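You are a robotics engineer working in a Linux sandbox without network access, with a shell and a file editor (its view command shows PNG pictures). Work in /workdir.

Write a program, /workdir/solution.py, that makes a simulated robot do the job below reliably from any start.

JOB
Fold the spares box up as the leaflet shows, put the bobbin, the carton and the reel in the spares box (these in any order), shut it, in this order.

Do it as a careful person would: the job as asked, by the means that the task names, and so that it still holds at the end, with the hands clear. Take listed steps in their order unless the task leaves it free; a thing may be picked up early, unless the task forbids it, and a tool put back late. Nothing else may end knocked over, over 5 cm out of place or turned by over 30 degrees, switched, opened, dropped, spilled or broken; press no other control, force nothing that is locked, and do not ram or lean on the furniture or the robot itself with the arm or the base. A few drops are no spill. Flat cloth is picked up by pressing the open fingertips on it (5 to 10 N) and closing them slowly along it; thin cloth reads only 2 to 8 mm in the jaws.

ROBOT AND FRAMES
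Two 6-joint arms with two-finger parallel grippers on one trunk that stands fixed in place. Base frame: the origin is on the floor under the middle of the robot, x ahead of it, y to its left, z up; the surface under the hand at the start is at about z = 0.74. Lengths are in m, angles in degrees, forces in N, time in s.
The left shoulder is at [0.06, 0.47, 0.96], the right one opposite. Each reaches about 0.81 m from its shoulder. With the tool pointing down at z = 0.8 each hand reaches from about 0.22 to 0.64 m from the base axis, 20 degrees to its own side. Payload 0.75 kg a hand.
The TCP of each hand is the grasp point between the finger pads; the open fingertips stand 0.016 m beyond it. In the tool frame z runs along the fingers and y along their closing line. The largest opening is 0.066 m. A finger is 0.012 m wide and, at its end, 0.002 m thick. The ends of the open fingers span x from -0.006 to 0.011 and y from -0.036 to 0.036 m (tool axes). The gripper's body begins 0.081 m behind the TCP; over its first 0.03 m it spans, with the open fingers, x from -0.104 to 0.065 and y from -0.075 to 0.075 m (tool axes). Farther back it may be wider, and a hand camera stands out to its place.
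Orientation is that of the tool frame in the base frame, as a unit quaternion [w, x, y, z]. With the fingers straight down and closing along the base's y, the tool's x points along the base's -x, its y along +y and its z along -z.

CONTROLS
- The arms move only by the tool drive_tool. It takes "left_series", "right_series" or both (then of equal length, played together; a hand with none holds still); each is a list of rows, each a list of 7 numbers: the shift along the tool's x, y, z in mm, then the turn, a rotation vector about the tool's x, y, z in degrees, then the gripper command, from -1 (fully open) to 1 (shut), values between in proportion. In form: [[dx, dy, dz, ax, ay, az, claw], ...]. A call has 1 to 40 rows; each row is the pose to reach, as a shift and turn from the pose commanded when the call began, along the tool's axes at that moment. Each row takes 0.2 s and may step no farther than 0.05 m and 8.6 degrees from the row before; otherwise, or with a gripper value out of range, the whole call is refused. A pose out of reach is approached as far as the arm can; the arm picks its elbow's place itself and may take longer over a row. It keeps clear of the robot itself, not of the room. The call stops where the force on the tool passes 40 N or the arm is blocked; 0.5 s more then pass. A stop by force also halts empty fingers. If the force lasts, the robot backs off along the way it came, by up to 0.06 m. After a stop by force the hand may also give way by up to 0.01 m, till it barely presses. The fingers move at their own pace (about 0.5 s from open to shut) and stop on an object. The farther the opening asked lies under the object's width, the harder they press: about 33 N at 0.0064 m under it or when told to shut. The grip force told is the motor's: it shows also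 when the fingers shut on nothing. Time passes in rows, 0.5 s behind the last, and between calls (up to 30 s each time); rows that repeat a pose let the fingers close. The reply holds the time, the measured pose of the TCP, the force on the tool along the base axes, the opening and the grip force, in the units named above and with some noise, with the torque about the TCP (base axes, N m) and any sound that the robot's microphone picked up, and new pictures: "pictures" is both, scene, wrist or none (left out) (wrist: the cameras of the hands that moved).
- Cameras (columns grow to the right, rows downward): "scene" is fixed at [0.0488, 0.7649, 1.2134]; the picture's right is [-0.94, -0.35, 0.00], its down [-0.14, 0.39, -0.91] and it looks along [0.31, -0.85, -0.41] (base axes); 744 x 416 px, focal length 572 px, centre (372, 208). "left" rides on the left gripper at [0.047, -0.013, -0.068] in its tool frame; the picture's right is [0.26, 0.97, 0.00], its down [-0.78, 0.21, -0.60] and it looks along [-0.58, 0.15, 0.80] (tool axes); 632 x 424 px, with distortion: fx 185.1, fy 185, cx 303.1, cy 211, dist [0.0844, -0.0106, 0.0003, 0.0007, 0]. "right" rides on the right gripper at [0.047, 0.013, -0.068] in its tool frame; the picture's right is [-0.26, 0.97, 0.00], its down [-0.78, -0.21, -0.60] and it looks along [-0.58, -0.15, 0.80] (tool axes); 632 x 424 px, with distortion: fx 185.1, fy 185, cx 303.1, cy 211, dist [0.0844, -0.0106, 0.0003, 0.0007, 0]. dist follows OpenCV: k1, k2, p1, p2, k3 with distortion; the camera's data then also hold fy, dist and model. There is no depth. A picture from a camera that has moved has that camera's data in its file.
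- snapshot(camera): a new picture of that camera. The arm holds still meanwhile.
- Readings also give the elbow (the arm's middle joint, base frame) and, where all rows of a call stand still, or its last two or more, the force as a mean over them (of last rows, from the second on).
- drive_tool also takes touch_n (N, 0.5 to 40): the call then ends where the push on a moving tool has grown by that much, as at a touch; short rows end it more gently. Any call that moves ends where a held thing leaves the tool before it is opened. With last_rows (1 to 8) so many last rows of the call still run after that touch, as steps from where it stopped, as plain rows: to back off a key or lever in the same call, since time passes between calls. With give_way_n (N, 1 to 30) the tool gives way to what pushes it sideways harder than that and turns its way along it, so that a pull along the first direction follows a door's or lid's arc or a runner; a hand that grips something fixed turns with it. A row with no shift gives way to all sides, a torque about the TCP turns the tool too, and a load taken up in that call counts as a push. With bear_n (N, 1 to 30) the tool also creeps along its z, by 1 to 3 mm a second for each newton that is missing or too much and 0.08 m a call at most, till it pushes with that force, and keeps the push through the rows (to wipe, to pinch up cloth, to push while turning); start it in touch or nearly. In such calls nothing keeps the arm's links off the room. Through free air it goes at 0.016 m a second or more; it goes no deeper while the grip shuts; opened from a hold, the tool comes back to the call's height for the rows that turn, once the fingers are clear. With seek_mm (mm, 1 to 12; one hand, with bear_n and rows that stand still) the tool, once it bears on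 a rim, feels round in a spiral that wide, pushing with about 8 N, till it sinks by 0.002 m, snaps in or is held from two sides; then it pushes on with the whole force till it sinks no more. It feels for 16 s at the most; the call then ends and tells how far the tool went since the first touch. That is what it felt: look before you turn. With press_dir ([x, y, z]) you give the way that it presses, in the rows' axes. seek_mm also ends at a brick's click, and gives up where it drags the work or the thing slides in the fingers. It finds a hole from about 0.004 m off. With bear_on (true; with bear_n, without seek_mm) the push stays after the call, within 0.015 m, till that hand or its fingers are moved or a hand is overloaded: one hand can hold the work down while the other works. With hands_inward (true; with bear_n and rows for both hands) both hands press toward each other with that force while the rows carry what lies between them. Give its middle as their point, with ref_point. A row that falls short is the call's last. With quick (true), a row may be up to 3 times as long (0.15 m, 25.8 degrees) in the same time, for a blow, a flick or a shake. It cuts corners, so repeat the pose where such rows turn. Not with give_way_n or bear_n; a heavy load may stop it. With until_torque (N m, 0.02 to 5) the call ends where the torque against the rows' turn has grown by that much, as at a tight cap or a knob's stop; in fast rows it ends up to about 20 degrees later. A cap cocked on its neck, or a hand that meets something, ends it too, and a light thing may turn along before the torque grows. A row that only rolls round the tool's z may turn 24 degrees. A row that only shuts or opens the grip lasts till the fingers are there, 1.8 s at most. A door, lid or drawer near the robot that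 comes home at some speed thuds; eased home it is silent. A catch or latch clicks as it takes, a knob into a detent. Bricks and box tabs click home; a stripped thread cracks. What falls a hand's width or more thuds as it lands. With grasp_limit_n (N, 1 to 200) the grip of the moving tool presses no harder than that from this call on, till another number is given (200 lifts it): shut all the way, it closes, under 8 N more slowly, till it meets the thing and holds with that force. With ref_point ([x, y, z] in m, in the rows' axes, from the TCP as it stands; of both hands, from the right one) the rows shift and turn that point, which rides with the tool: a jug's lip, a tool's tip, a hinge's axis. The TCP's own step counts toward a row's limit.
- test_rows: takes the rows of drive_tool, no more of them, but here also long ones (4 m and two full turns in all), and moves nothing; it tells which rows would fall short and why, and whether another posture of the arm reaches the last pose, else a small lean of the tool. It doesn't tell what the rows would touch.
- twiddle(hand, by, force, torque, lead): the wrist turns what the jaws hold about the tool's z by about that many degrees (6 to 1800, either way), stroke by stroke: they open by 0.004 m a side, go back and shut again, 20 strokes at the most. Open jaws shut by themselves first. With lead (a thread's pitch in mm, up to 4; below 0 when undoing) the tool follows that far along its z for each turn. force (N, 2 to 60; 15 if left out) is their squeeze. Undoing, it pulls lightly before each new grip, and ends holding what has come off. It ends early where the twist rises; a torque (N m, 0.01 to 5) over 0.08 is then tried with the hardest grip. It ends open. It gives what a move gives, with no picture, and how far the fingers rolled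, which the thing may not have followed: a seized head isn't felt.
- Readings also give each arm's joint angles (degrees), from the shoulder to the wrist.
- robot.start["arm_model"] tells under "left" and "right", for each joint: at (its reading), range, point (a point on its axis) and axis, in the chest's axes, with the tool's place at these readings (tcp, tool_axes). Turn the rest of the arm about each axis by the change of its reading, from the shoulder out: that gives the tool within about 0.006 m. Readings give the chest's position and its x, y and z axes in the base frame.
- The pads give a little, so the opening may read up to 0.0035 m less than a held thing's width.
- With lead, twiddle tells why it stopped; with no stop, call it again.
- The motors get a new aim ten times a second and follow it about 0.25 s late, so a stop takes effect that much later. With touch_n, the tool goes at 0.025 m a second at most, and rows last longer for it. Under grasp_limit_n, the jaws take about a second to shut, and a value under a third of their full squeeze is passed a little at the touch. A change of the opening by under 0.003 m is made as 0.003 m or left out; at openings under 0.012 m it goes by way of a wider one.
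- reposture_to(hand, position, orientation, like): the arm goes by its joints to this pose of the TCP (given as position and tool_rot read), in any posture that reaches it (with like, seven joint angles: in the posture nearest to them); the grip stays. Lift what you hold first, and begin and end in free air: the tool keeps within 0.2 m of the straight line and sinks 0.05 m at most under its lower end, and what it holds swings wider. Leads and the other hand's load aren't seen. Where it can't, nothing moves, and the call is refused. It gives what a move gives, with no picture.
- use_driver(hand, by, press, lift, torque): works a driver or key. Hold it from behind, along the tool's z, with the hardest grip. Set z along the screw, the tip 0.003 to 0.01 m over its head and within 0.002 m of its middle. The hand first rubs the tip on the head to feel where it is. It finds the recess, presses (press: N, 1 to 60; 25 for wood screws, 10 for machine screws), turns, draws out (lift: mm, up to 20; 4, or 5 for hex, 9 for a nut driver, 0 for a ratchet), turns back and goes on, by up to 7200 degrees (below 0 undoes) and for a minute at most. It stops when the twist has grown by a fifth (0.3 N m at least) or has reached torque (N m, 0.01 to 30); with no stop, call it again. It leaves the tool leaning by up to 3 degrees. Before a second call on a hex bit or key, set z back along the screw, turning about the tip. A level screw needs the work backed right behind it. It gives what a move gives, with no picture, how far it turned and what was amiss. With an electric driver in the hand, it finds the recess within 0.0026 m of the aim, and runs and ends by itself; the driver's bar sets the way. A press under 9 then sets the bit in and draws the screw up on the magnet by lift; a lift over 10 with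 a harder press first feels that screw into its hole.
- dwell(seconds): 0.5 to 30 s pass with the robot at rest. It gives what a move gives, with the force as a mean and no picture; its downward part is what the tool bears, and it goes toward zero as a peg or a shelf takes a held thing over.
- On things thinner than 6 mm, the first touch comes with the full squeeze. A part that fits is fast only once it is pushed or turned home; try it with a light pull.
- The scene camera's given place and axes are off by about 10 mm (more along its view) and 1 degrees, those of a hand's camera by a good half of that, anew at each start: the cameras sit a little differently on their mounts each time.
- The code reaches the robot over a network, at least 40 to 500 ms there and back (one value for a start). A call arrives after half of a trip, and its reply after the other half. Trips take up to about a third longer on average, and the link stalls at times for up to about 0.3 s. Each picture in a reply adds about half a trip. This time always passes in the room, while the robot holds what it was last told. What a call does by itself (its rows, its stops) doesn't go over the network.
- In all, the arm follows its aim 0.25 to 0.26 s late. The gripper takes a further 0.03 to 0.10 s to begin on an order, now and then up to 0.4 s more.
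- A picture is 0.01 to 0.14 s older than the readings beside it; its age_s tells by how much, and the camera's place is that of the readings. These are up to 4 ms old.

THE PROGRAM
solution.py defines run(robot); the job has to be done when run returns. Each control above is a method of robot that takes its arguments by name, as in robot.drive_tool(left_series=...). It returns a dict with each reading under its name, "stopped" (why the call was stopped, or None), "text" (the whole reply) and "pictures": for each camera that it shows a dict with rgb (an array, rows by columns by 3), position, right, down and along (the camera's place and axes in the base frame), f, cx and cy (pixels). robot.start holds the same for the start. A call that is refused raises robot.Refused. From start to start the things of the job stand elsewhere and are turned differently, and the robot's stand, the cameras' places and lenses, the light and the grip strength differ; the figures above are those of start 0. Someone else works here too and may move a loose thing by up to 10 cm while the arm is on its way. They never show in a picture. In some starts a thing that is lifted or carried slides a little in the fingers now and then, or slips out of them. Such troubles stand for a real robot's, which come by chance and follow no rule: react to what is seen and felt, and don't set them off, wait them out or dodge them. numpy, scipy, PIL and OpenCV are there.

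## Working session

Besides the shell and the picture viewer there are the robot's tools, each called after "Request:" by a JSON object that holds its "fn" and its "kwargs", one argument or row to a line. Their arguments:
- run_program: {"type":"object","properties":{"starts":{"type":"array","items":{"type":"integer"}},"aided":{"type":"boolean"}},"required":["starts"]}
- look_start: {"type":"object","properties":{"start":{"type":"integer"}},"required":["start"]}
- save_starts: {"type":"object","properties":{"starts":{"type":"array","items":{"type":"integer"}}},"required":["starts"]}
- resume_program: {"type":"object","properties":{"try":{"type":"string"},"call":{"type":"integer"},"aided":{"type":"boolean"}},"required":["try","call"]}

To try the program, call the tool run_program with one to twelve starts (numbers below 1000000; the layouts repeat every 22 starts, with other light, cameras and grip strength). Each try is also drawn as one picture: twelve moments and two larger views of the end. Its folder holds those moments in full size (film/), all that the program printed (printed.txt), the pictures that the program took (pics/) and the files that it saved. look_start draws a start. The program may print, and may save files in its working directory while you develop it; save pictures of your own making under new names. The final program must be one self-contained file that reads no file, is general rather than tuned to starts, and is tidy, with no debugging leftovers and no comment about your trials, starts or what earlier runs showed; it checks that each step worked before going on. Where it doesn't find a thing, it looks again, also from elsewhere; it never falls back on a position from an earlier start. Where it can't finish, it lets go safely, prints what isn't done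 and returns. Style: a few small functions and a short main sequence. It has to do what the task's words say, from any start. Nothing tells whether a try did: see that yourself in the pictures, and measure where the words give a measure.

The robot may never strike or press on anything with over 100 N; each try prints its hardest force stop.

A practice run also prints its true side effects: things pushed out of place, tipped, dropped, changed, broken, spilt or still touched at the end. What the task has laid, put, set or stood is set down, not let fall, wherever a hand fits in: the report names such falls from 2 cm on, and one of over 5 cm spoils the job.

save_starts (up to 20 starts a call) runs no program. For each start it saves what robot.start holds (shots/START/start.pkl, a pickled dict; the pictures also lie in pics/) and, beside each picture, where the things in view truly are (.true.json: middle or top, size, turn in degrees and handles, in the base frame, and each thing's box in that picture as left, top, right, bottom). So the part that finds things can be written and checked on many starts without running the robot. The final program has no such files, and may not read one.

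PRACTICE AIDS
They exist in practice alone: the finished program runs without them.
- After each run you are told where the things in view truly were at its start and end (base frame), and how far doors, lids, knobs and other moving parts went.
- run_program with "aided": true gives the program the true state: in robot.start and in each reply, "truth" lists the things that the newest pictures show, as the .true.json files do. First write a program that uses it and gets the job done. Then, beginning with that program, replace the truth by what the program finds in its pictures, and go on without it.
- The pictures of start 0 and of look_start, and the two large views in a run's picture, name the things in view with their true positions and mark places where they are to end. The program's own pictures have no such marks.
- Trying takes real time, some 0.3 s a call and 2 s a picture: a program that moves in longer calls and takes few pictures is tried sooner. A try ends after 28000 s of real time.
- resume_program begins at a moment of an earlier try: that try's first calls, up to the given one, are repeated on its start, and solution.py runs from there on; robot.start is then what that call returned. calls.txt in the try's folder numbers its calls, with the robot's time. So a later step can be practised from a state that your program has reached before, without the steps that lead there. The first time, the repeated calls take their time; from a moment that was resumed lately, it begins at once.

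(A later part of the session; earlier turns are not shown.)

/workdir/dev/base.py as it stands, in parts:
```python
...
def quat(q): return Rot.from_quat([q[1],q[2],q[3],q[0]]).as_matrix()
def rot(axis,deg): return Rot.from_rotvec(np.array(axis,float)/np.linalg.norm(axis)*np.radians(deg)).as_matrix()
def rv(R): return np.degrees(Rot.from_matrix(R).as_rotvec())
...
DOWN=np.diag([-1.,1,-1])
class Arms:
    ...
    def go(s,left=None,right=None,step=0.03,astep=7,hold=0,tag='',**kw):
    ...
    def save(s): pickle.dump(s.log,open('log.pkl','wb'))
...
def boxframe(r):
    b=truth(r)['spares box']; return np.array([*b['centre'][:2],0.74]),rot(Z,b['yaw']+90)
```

Request:
{"fn": "run_program", "kwargs": {
  "starts": [2],
  "aided": true
}}

```text
start 2: the program ran to its end; ended at 15 s after 7 calls; force stops 0; side effects: none; picture: runs/004_start2/film.png
truly, at the start (base frame, m): spares box middle [0.36, 0.013, 0.741], turned -89.0 degrees; bobbin middle [0.309, 0.202, 0.749], turned 137.0 degrees; spares box inside top [0.362, 0.013, 0.743], turned -89.0 degrees; carton middle [0.403, 0.21, 0.748], turned 58.0 degrees; reel middle [0.351, -0.172, 0.749], turned -29.0 degrees; spares box right side middle [0.362, -0.087, 0.741], turned to -0.0 degrees (shut 90.0, open 0.0); spares box right back ear middle [0.451, -0.084, 0.741], turned to 0.0 degrees (shut 90.0, open 0.0); spares box right front ear middle [0.271, -0.089, 0.741], turned to -0.0 degrees (shut 90.0, open 0.0); spares box right lid wing middle [0.538, -0.072, 0.741], turned to 0.0 degrees (shut 90.0, open 0.0); spares box back wall middle [0.449, 0.015, 0.741], turned to -0.0 degrees (shut 90.0, open 0.0); spares box front wall middle [0.271, 0.01, 0.741], turned to -0.0 degrees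 (shut 90.0, open 0.0); spares box lid middle [0.533, 0.017, 0.741], turned to -0.0 degrees (shut 90.0, open 0.0); spares box wall top middle [0.245, 0.01, 0.741], turned to -0.0 degrees (shut 90.0, open 0.0); spares box inner wall middle [0.219, 0.009, 0.741], turned to 0.0 degrees (shut 90.0, open 0.0); spares box left side middle [0.358, 0.112, 0.741], turned to -0.0 degrees (shut 90.0, open 0.0); spares box left back ear middle [0.446, 0.114, 0.741], turned to 0.0 degrees (shut 90.0, open 0.0)
truly, at the end (base frame, m): spares box middle [0.36, 0.013, 0.741], turned -89.0 degrees; bobbin middle [0.309, 0.202, 0.749], turned 137.0 degrees; spares box inside top [0.362, 0.013, 0.743], turned -89.0 degrees; carton middle [0.403, 0.21, 0.748], turned 58.0 degrees; reel middle [0.351, -0.172, 0.749], turned -29.0 degrees; spares box right front ear middle [0.271, -0.089, 0.741], turned to -0.0 degrees (shut 90.0, open 0.0); spares box right side middle [0.362, -0.087, 0.741], turned to -0.0 degrees (shut 90.0, open 0.0); spares box front wall middle [0.271, 0.01, 0.741], turned to -0.0 degrees (shut 90.0, open 0.0); spares box wall top middle [0.245, 0.01, 0.741], turned to -0.0 degrees (shut 90.0, open 0.0); spares box inner wall middle [0.219, 0.009, 0.741], turned to 0.0 degrees (shut 90.0, open 0.0); spares box right back ear middle [0.451, -0.084, 0.741], turned to 0.0 degrees (shut 90.0, open 0.0); spares box back wall middle [0.449, 0.015, 0.741], turned to -0.0 degrees (shut 90.0, open 0.0); spares box left side middle [0.358, 0.112, 0.741], turned to -0.0 degrees (shut 90.0, open 0.0); spares box right lid wing middle [0.538, -0.072, 0.741], turned to 0.0 degrees (shut 90.0, open 0.0); spares box left front ear middle [0.266, 0.109, 0.741], turned to -0.0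 degrees (shut 90.0, open 0.0); spares box left back ear middle [0.446, 0.114, 0.741], turned to 0.0 degrees (shut 90.0, open 0.0)
truly, parts that move: spares box right side turns from 90 (shut) to 0 (open) degrees: -0 at the start, -0 to -0 on the way, -0 at the end; spares box right back ear turns from 90 (shut) to 0 (open) degrees: 0 at the start, 0 to 0 on the way, 0 at the end; spares box right front ear turns from 90 (shut) to 0 (open) degrees: -0 at the start, -0 to -0 on the way, -0 at the end; spares box right lid wing turns from 90 (shut) to 0 (open) degrees: 0 at the start, 0 to 0 on the way, 0 at the end; spares box back wall turns from 90 (shut) to 0 (open) degrees: -0 at the start, -0 to -0 on the way, -0 at the end; spares box front wall turns from 90 (shut) to 0 (open) degrees: -0 at the start, -0 to -0 on the way, -0 at the end; spares box lid turns from 90 (shut) to 0 (open) degrees: -0 at the start, -0 to -0 on the way, -0 at the end; spares box wall top turns from 90 (shut) to 0 (open) degrees: -0 at the start, -0 to -0 on the way, -0 at the end
748], 'size': [0.052, 0.03, 0.017], 'yaw': 58.0, 'tilt': 0, 'foot_top_z': [0.74, 0.757]}, {'name': 'reel', 'centre': [0.351, -0.172, 0.749], 'size': [0.036, 0.036, 0.018], 'yaw': -29.0, 'tilt': 0, 'foot_top_z': [0.74, 0.758]}, {'name': 'spares box right front ear', 'centre': [0.271, -0.089, 0.741], 'handles': [[0.248, -0.085, 0.741]], 'moves': 'turns', 'axis': [-0.02, 1.0, 0.0], 'pivot': [0.299, -0.089, 0.741], 'now': -0.0, 'shut_open': [90.0, 0.0]}, {'name': 'spares box right side', 'centre': [0.362, -0.087, 0.741], 'moves': 'turns', 'axis': [-1.0, -0.02, 0.0], 'pivot': [0.362, -0.064, 0.741], 'now': -0.0, 'shut_open': [90.0, 0.0]}, {'name': 'spares box front wall', 'centre': [0.271, 0.01, 0.741], 'moves':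 'turns', 'axis': [-0.02, 1.0, 0.0], 'pivot': [0.293, 0.011, 0.741], 'now': -0.0, 'shut_open': [90.0, 0.0]}, {'name': 'spares box wall top', 'centre': [0.245, 0.01, 0.741], 'moves': 'turns', 'axis': [-0.02, 1.0, 0.0], 'pivot': [0.248, 0.01, 0.741], 'now': -0.0, 'shut_open': [90.0, 0.0]}, {'name': 'spares box inner wall', 'centre': [0.219, 0.009, 0.741], 'handles': [[0.205, 0.009, 0.741]], 'moves': 'turns', 'axis': [-0.02, 1.0, 0.0], 'pivot': [0.242, 0.01, 0.741], 'now': 0.0, 'shut_open': [90.0, 0.0]}, {'name': 'spares box right back ear', 'centre': [0.451, -0.084, 0.741], 'handles': [[0.47, -0.08, 0.741]], 'moves': 'turns', 'axis': [0.02, -1.0, 0.0], 'pivot': [0.426, -0.086, 0.741], 'now': 0.0, 'shut_open': [90.0, 0.0]}, {'name': 'spares box back wall', 'centre': [0.449, 0.015, 0.741], 'moves': 'turns', 'axis': [0.02, -1.0, 0.0], 'pivot': [0.427, 0.014, 0.741], 'now': -0.0, 'shut_open': [90.0, 0.0]}, {'name': 'spares box left side', 'centre': [0.358, 0.112, 0.741], 'moves': 'turns', 'axis': [1.0, 0.02, 0.0], 'pivot': [0.358, 0.089, 0.741], 'now': -0.0, 'shut_open': [90.0, 0.0]}, {'name': 'spares box right lid wing', 'centre': [0.538, -0.072, 0.741], 'handles': [[0.549, -0.084, 0.741]], 'moves': 'turns', 'axis': [-1.0, -0.02, 0.0], 'pivot': [0.535, -0.055, 0.741], 'now': 0.0, 'shut_open': [90.0, 0.0]}, {'name': 'spares box left front ear', 'centre': [0.266, 0.109, 0.741], 'handles': [[0.244, 0.1, 0.741]], 'moves': 'turns', 'axis': [-0.02, 1.0, 0.0], 'pivot': [0.294, 0.111, 0.741], 'now': -0.0, 'shut_open': [90.0, 0.0]}, {'name': 'spares box left back ear', 'centre': [0.446, 0.114, 0.741], 'handles': [[0.465, 0.105, 0.741]], 'moves': 'turns', 'axis': [0.02, -1.0, 0.0], 'pivot': [0.421, 0.114, 0.741], 'now': 0.0, 'shut_open': [90.0, 0.0]}], 'pictures': {}}
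```

```bash
cd /workdir; ls -R runs/004_start2 | head -50; cut -c1-260 runs/004_start2/printed.txt | grep -v "^left_\|^right_\|^chest"; cat runs/004_start2/calls.txt | cut -c1-200
```

```text
runs/004_start2:
calls.txt
film
film.png
log.pkl
pics
printed.txt
solution.py

runs/004_start2/film:
00_0s.png
01_0s.png
02_2s.png
03_2s.png
04_3s.png
05_3s.png
06_11s.png
07_11s.png
08_15s.png
09_15s.png
10_15s.png
11_15s.png

runs/004_start2/pics:
000_left.json
000_left.png
000_right.json
000_right.png
000_scene.json
000_scene.png
001_left.json
001_left.png
001_right.json
001_right.png
001_scene.json
001_scene.png
002_right.json
002_right.png
002_scene.json
002_scene.png
003_right.json
003_right.png
004_right.json
004_right.png
005_right.json
005_right.png
005_scene.json
005_scene.png
006_right.json
006_right.png
[0.36  0.013 0.74 ] [[ 0.9998 -0.0175  0.    ]
 [ 0.0175  0.9998  0.    ]
 [ 0.      0.      1.    ]]
 t=1.7 l p=[360.7 264.  986.1] err=[ 0.7  1.  -3.9] aerr=[0.6 0.5 0.1] F=[6.0, -3.4, 1.5] w=0.0659 
 t=1.7 r p=[382.6 -21.5 917.8] err=[  2.603 -34.849  17.8  ] aerr=[-0.4 -4.8 -0.1] F=[-3.2, -3.4, 0.0] w=0.0659 
time_s: 1.7
right hand out of reach, approached as far as the arm can: row 5 (row 5: the arm is stretched; short by 0.011 m and 1.0 degrees)
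left joints allow a turn about the tool's z of: [210.0, -140.0]
right joints allow a turn about the tool's z of: [120.0, -230.0]
dict_keys(['stopped', 'text', 'time_s', 'left_position', 'left_tool_rot', 'left_force', 'left_moment', 'left_gripper_width', 'left_grasp_force', 'left_joint angles', 'left_elbow', 'right_position', 'right_tool_rot', 'right_force', 'right_moment', 'right_grippe
 t=3.5 r p=[364.5 -25.7 839. ] err=[  4.5 -38.7  -1. ] aerr=[-1.6 -3.1 -0.5] F=[9.7, 10.8, -0.4] w=0.0 
 t=4.7 r p=[402.7 -21.9 863.4] err=[-77.2817 -36.9943  23.4   ] aerr=[ 0.2 -4.8  0.1] F=[-4.0, -4.8, 0.5] w=0.0655 
 t=7.2 r p=[445.8 -22.4 901. ] err=[-84.1741 -38.3669   1.    ] aerr=[-1.5 -3.3 -0. ] F=[5.9, 8.9, -0.6] w=0.0655 
 t=11.3 r p=[ 285.5 -172.1  847. ] err=[-77.1179 -35.1228   7.    ] aerr=[-0.  -4.4 -0.2] F=[3.4, 3.8, -2.2] w=0.0655 
 t=15.0 r p=[ 285.3 -173.4  847.3] err=[-77.3179 -36.4228   7.3   ] aerr=[ 0.1 -4.5  0.1] F=[2.9, 1.7, -2.0] w=0.0655 
{'stopped': None, 'text': 'right hand would fall short: row 3 (row 3: joint 2 at its end (1 is at the shoulder); short by 0.068 m and 0.0 degrees; no clear posture reaches the last pose from here)', 'right hand would fall short': 'row 3 (row 3: joint 2 at its 
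1 1.7 s drive_tool
2 3.5 s drive_tool
3 4.7 s drive_tool
4 7.2 s drive_tool
5 11.3 s drive_tool
6 15.0 s drive_tool
7 15.2 s test_rows
```

View /workdir/runs/004_start2/film.png

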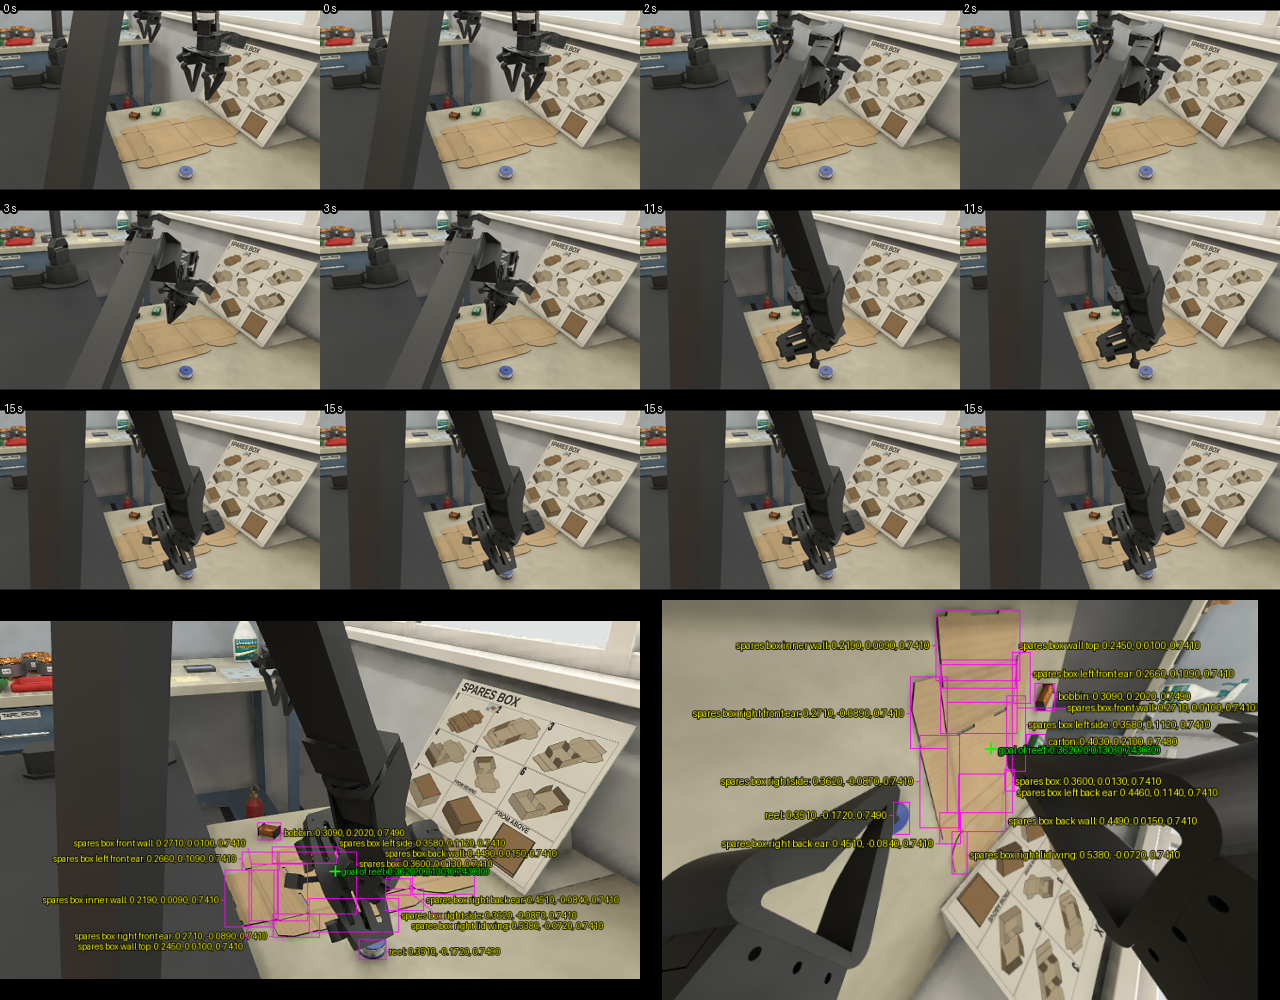

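```bash
cd /workdir; cat > sheet.py <<'E'
import sys,glob
from PIL import Image, ImageDraw
def sheet(files,out,cols=3,scale=1.0):
    ims=[Image.open(f).convert('RGB') for f in files]
    w=int(max(i.width for i in ims)*scale); h=int(max(i.height for i in ims)*scale)
    W=Image.new('RGB',(w*cols,h*((len(ims)+cols-1)//cols)))
    for j,(i,f) in enumerate(zip(ims,files)):
        i=i.resize((int(i.width*scale),int(i.height*scale)),Image.LANCZOS); ImageDraw.Draw(i).text((3,3),f.split('/')[-1],fill=(255,0,0))
        W.paste(i,((j%cols)*w,(j//cols)*h))
    W.save(out)
if __name__=='__main__':
    sheet(sys.argv[3:],'/workdir/v/s.png',int(sys.argv[1]),float(sys.argv[2]))
E
python3 sheet.py 2 1.2 runs/004_start2/pics/00[1-5]_right.png runs/004_start2/pics/001_left.png
```

```text
(no output)
```

View /workdir/v/s.png

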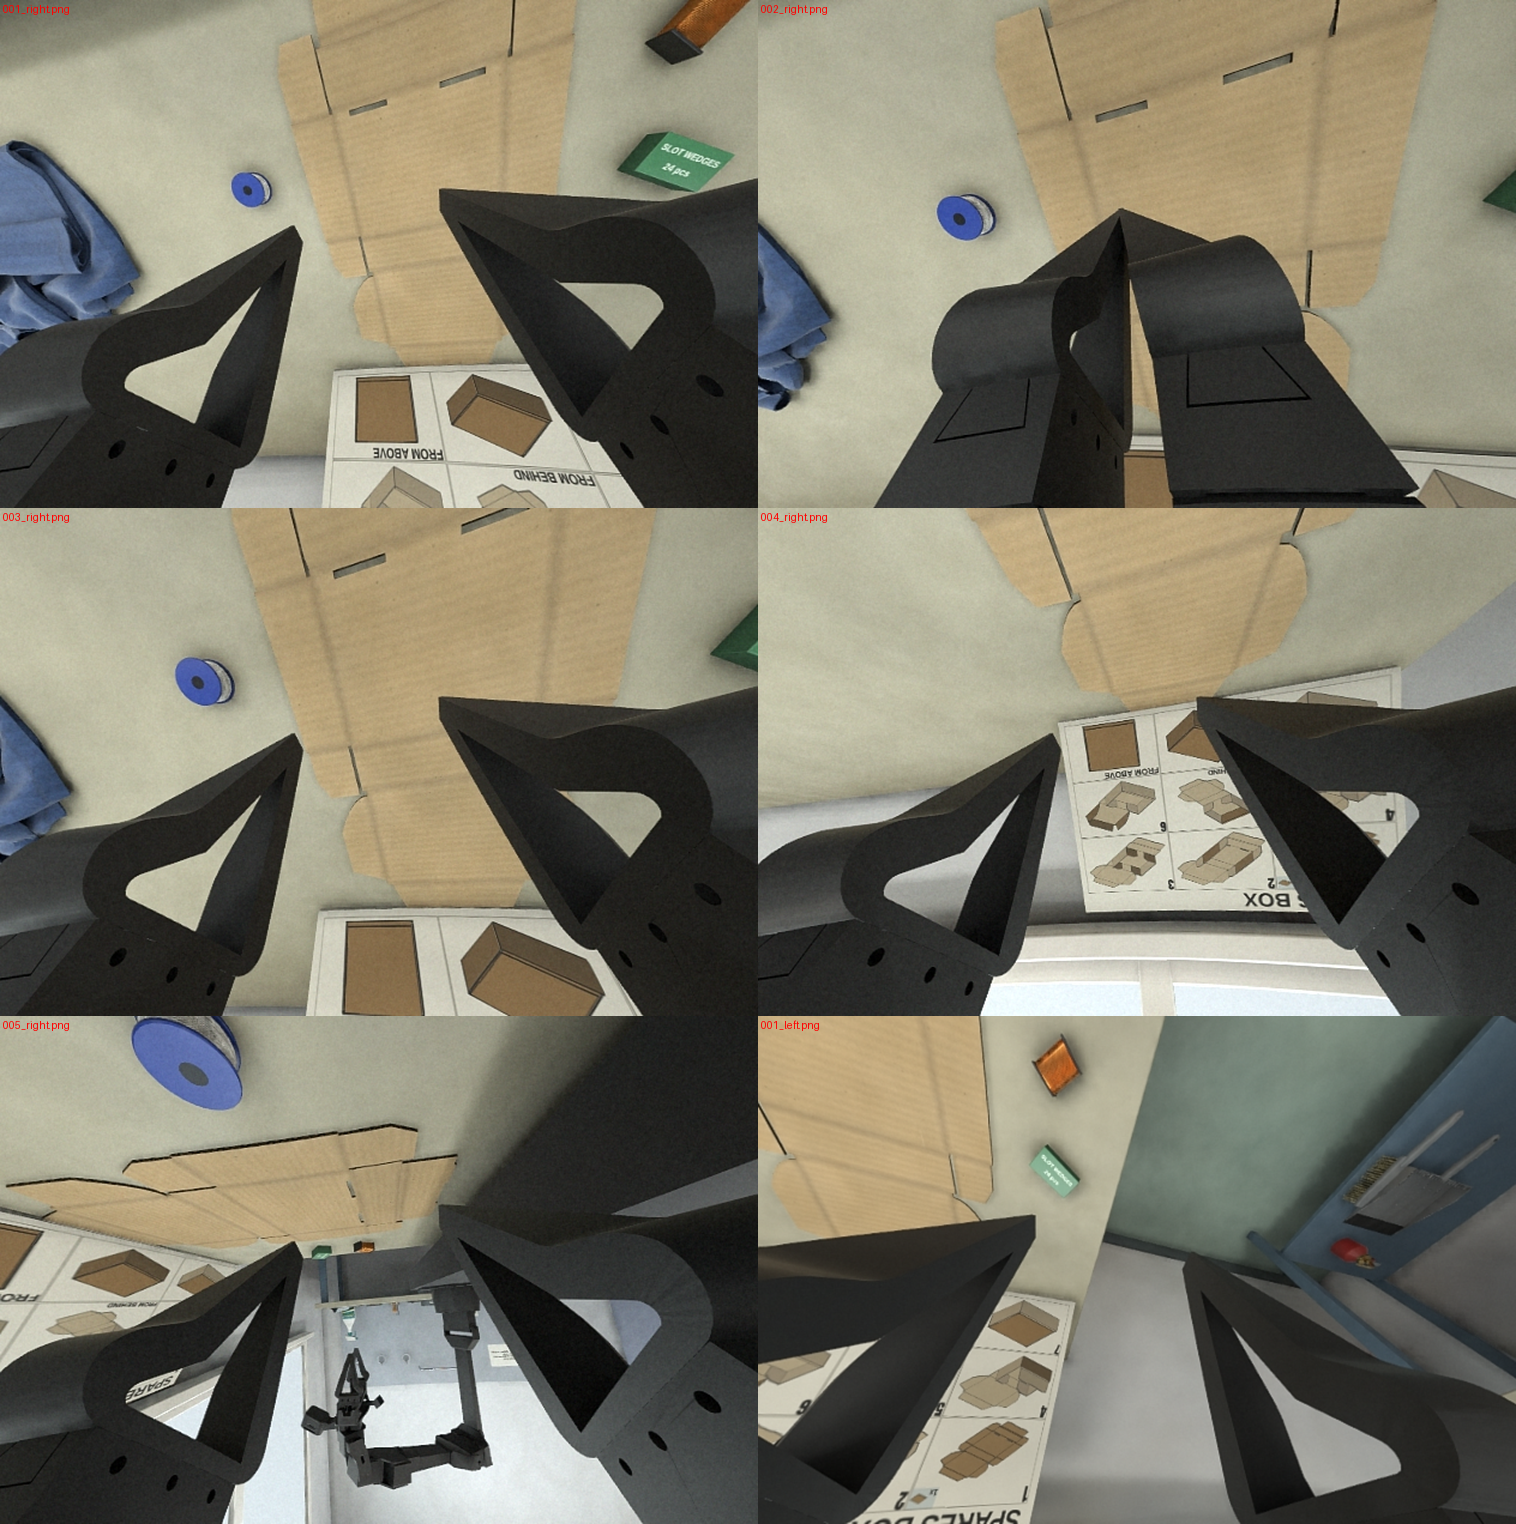

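```bash
cd /workdir; cat > dev/rect.py <<'E'
import numpy as np, cv2, pickle, json
def project(cam,P):
    d=P-cam['position']; z=d@cam['along']; x=d@cam['right']/z; y=d@cam['down']/z
    if 'dist' in cam:
        k1,k2,p1,p2,k3=cam['dist']; r2=x*x+y*y; s=1+k1*r2+k2*r2*r2
        x,y=x*s+2*p1*x*y+p2*(r2+2*x*x),y*s+p1*(r2+2*y*y)+2*p2*x*y
        z=np.where(r2>6,-1,z)
    u=np.stack([cam['cx']+cam['f']*x,cam['cy']+cam.get('fy',cam['f'])*y],-1); u[z<=0]=-99
    return u
def top(cam,z,x0=0.0,x1=0.8,y0=-0.45,y1=0.45,res=0.002):
    xs=np.arange(x1,x0,-res); ys=np.arange(y1,y0,-res)
    P=np.stack(np.broadcast_arrays(xs[:,None],ys[None,:],z),-1)
    u=project(cam,P).astype(np.float32)
    return cv2.remap(cam['rgb'],u[...,0],u[...,1],cv2.INTER_LINEAR)
E
python3 - <<'E'
import sys; sys.path.insert(0,'dev')
from rect import *
from PIL import Image
ims=[]
for i in range(22):
    s=pickle.load(open(f'shots/{i}/start.pkl','rb'))
    im=top(s['pictures']['scene'],0.741,res=0.0025).copy()
    for x in (0.1,0.2,0.4,0.6): cv2.line(im,(0,int((0.8-x)/.0025)),(360,int((0.8-x)/.0025)),(255,0,0),1)
    cv2.line(im,(180,0),(180,320),(255,0,0),1)
    cv2.putText(im,str(i),(5,20),0,0.7,(255,255,0),2)
    ims.append(im)
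ims+=[ims[0]*0]*3
Image.fromarray(np.vstack([np.hstack(ims[k*5:k*5+5]) for k in range(5)])).save('v/s.png')
E
```

```text
(no output)
```

View /workdir/v/s.png

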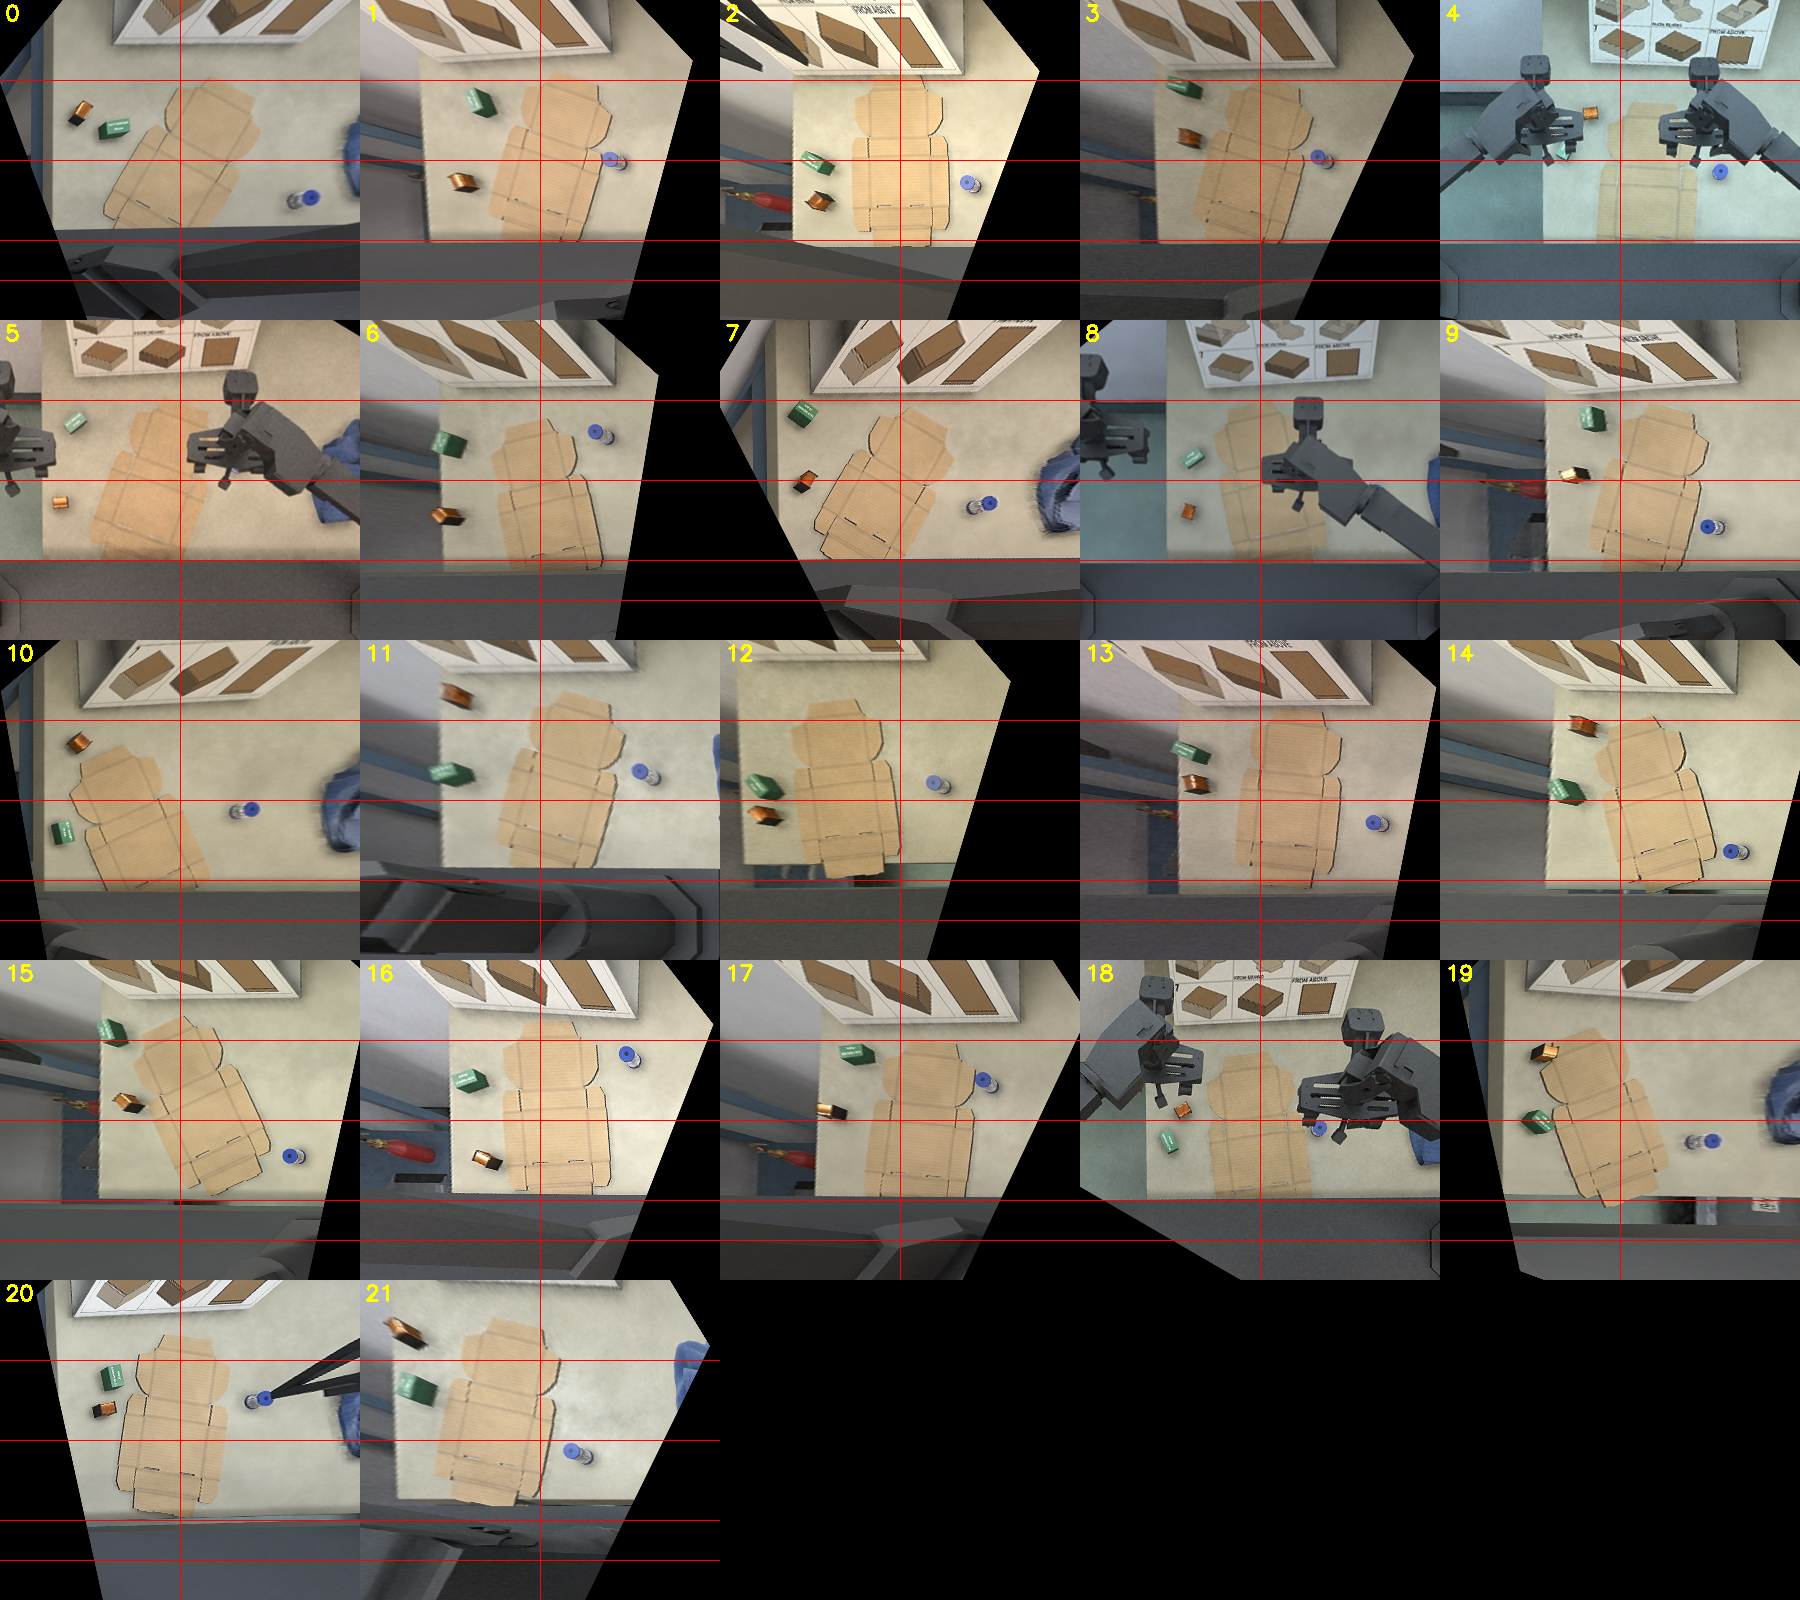

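```bash
cd /workdir; python3 - <<'E'
import sys; sys.path.insert(0,'dev')
from rect import *
from base import *
from PIL import Image
log=pickle.load(open('runs/004_start2/log.pkl','rb'))
o,B=boxframe(log[0][1])
ims=[]
for k in range(4):
    cam=log[k][1]['pictures']['right']
    us=np.arange(0.29,-0.18,-0.0006); vs=np.arange(0.14,-0.14,-0.0006)
    P=o+np.stack(np.broadcast_arrays(us[:,None],vs[None,:],0.0025),-1)@B.T
    u=project(cam,P).astype(np.float32)
    im=cv2.remap(cam['rgb'],u[...,0],u[...,1],cv2.INTER_CUBIC)
    for a in (-.118,-.112,-.0665,.0665,.112,.235): cv2.line(im,(0,int((0.29-a)/.0006)),(500,int((0.29-a)/.0006)),(255,0,0),1)
    for a in (-.122,-.0763,.0763,.122): cv2.line(im,(int((0.14-a)/.0006),0),(int((0.14-a)/.0006),900),(255,0,0),1)
    ims.append(im)
Image.fromarray(np.hstack(ims)).save('v/s.png')
E
```

```text
(no output)
```

View /workdir/v/s.png

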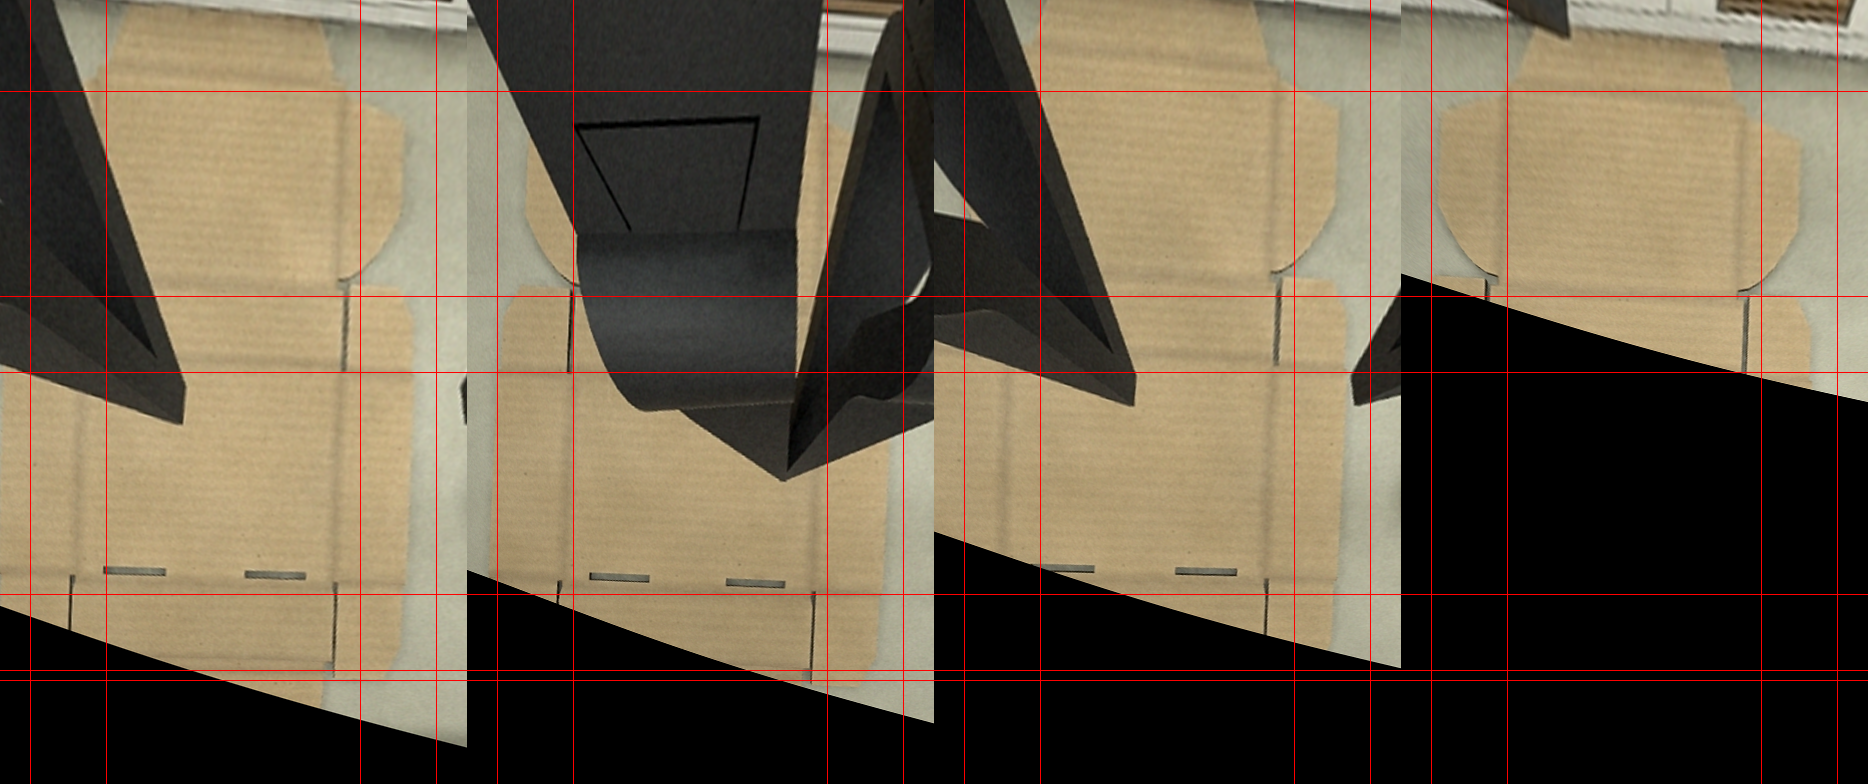

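```bash
cd /workdir; cat > dev/kin.py <<'E'
class Kin:
    """6-joint arm with a spherical wrist, from robot.start['arm_model']"""
    def __init__(s,model,chest=np.array([0,0,0.96])):
        idx=[0,1,3,4,5,6]
        s.at=np.array(model['at'])[idx]; s.lim=np.array(model['range'])[idx]
        s.pt=np.array(model['point'])[idx]+chest; ax=np.array(model['axis'])[idx]; s.ax=ax/np.linalg.norm(ax,axis=1)[:,None]
        s.p0=np.array(model['tcp'])+chest; s.R0=Rot.from_matrix(np.array(model['tool_axes']).T).as_matrix()
    def fk(s,q,full=False):
        R=np.eye(3); t=np.zeros(3); P=[];A=[]
        Rs=Rot.from_rotvec(s.ax*np.radians(q-s.at)[:,None]).as_matrix()
        for i in range(6):
            P.append(R@s.pt[i]+t); A.append(R@s.ax[i])
            t=R@(s.pt[i]-Rs[i]@s.pt[i])+t; R=R@Rs[i]
        p,Rt=R@s.p0+t,R@s.R0
        return (p,Rt,np.array(P),np.array(A)) if full else (p,Rt)
    def jac(s,q):
        p,R,P,A=s.fk(q,True); return p,R,np.vstack([np.cross(A,p-P).T,A.T])
    def ik(s,p,R,q):
        q=np.array(q,float)
        for _ in range(60):
            pc,Rc,J=s.jac(q); e=np.r_[p-pc,0.2*np.radians(rv(R@Rc.T))]
            if np.abs(e).max()<2e-5: break
            J[3:]*=0.2; d=np.degrees(np.linalg.solve(J.T@J+1e-6*np.eye(6),J.T@e)); q+=d*min(1,15/np.abs(d).max())
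        ok=np.abs(e).max()<3e-4 and np.all(q>s.lim[:,0]+3) and np.all(q<s.lim[:,1]-3) and q[2]>30
        return q,ok
    def track(s,q,p,R):
        p0,R0=s.fk(q); d=rv(R0.T@R); n=max(1,int(max(np.linalg.norm(p-p0)/0.04,np.linalg.norm(d)/12))+1); ok=True
        for i in range(1,n+1):
            q,k=s.ik(p0+(p-p0)*i/n,R0@Rot.from_rotvec(np.radians(d*i/n)).as_matrix(),q); ok&=k
        return q,ok
def joints(r,h): return np.array(r[h+'_joint angles'])[[0,1,3,4,5,6]]
def tool(az,tilt,roll=0):
    """fingers point down, leaning by tilt toward azimuth az; roll 0: camera on the upper side (toward az)"""
    return rot(Z,az)@rot(Y,-tilt)@np.diag([1.,-1,-1])@rot(Z,roll)
E
python3 - <<'E'
exec(open('dev/base.py').read()); exec(open('dev/kin.py').read())
log=pickle.load(open('runs/004_start2/log.pkl','rb'))
s=pickle.load(open('shots/2/start.pkl','rb'))
K={h:Kin(s['arm_model'][h]) for h in ('left','right')}
for t,r,c in log:
    h='right'; p,R=K[h].fk(joints(r,h)); print(joints(r,h),(p-r[h+'_position'])*1000, rv(R@quat(r[h+'_tool_rot']).T))
# reach
s=pickle.load(open('shots/20/start.pkl','rb'))
K={h:Kin(s['arm_model'][h]) for h in ('left','right')}
q0=joints(s,'right')
for roll in (0,90,-90,180):
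  for az,tilt in ((90,0),(90,20),(90,36),(60,36),(30,36),(0,36),(120,36)):
    q,ok=K['right'].ik(np.array([0.36,0.0,0.76]),tool(az,tilt,roll),[50,30,60,0,70,50+roll if roll<100 else -130]); print(roll,az,tilt,ok,q.round(0))
E
```

```text
[ 50.2  62.6  14.9  12.2 112.5  53.1] [ 0.194  -0.228  -0.3898] [-0.0275  0.1032 -0.0559]
[51.2 56.1 43.1 12.  92.9 50.2] [-0.1974  0.2905 -0.1295] [-0.0021 -0.0186  0.0589]
[ 48.6  67.5  15.6  11.8 106.9  49.9] [ 0.0614 -0.2912 -0.3402] [-0.0187  0.051  -0.0481]
[ 57.1  41.8  61.1 -26.7  64.3  64.9] [ 0.0568 -0.161  -0.1524] [ 0.0545  0.0515 -0.1027]
[  35.9   10.2  138.5   91.8   33.1 -139. ] [0.2936 0.1558 0.3221] [-0.0082  0.0004 -0.0417]
[ 35.6  10.2 138.8  92.   33.5 -49.9] [-0.2927 -0.13   -0.4873] [-0.0256 -0.001   0.0181]
0 90 0 True [ 57.  56.  57.   0.  67. 147.]
0 90 20 True [ 53.  46.  80.  19.  39. 130.]
0 90 36 True [50. 44. 91. 56. 27. 92.]
0 60 36 True [ 57.  41.  98.  20.   6. 158.]
0 30 36 False [ 64.  43.  93. -58.  23. 264.]
0 0 36 False [ 69.  50.  78. -47.  48. 280.]
0 120 36 True [46. 52. 75. 45. 53. 77.]
90 90 0 False [ 57.  56.  57.  -0.  67. 237.]
90 90 20 False [ 53.  46.  80.  19.  39. 220.]
90 90 36 False [ 50.  44.  91.  56.  27. 182.]
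90 60 36 False [ 57.  41.  98.  19.   6. 249.]
90 30 36 False [ 64.  43.  93. -58.  23. 354.]
90 0 36 False [ 69.  50.  78. -47.  48. 370.]
90 120 36 True [ 46.  52.  75.  45.  53. 168.]
-90 90 0 True [57. 56. 57.  0. 67. 57.]
-90 90 20 True [53. 46. 79. 19. 39. 40.]
-90 90 36 True [50. 44. 91. 56. 27.  2.]
-90 60 36 True [57. 41. 98. 20.  6. 68.]
-90 30 36 False [ 64.  43.  93. -58.  23. 174.]
-90 0 36 False [ 69.  50.  78. -47.  48. 190.]
-90 120 36 True [ 46.  52.  75.  45.  53. -12.]
180 90 0 True [ 57.  56.  57.  -0.  67. -33.]
180 90 20 True [ 53.  46.  79.  19.  39. -50.]
180 90 36 True [ 50.  44.  91.  56.  27. -88.]
180 60 36 True [ 57.  41.  98.  19.   6. -22.]
180 30 36 True [ 64.  43.  93. -57.  23.  84.]
180 0 36 True [ 69.  50.  78. -47.  48. 100.]
180 120 36 True [  46.   52.   75.   45.   53. -102.]
```

```bash
cd /workdir; cat > dev/e2.py <<'E'
def run(robot):
    A=Arms(robot)
    K={h:Kin(robot.start['arm_model'][h]) for h in ('left','right')}
    o,B=boxframe(robot.start)
    for h,sg in (('right',-1),('left',1)):
        oh='left' if h=='right' else 'right'
        A.go(**{oh:[([0.33,-sg*0.33,1.0],DOWN)]})
        az=-sg*90
        poses=[([0,.10,.14],az,0,-90),([0,.06,.14],az,30,-90),([0,.06,.14],az,30,-45),([0,.05,.15],az,36,0),([0.08,.05,.15],az,36,0),([-0.06,.05,.12],az,36,0),
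               ([-0.06,.05,.06],az,36,0),([0.0,.10,.06],az,30,0),([0.0,.07,.06],az,30,0),([0.0,.04,.06],az,30,0),([0.0,.07,.06],az,30,0),([0.0,.07,.09],az,30,0),([0.0,.07,.06],az,30,0),
               ([0.0,.07,.06],az,10,0),([0.0,.07,.06],az,30,-60),([0.0,.07,.06],az,30,-120),([0.0,.14,.08],az,0,-180),([0.0,.10,.08],az,20,-180)]
        for (u,v,z),a,t,ro in poses:
            p=o+B@[u,sg*v,z]; R=tool(a,t,-sg*ro)
            q,ok=K[h].track(joints(A.r,h),p,R)
            print(q.round(0),ok)
            if ok: A.go(**{h:[(p,R)]},pictures='wrist',hold=1,tag=h,astep=8,step=0.04)
        A.go(**{h:[(o+[0,sg*0.2,0.2],tool(az,0,sg*90))]})
    A.save()
E
./mk dev/base.py dev/kin.py dev/e2.py
```

```text
(no output)
```

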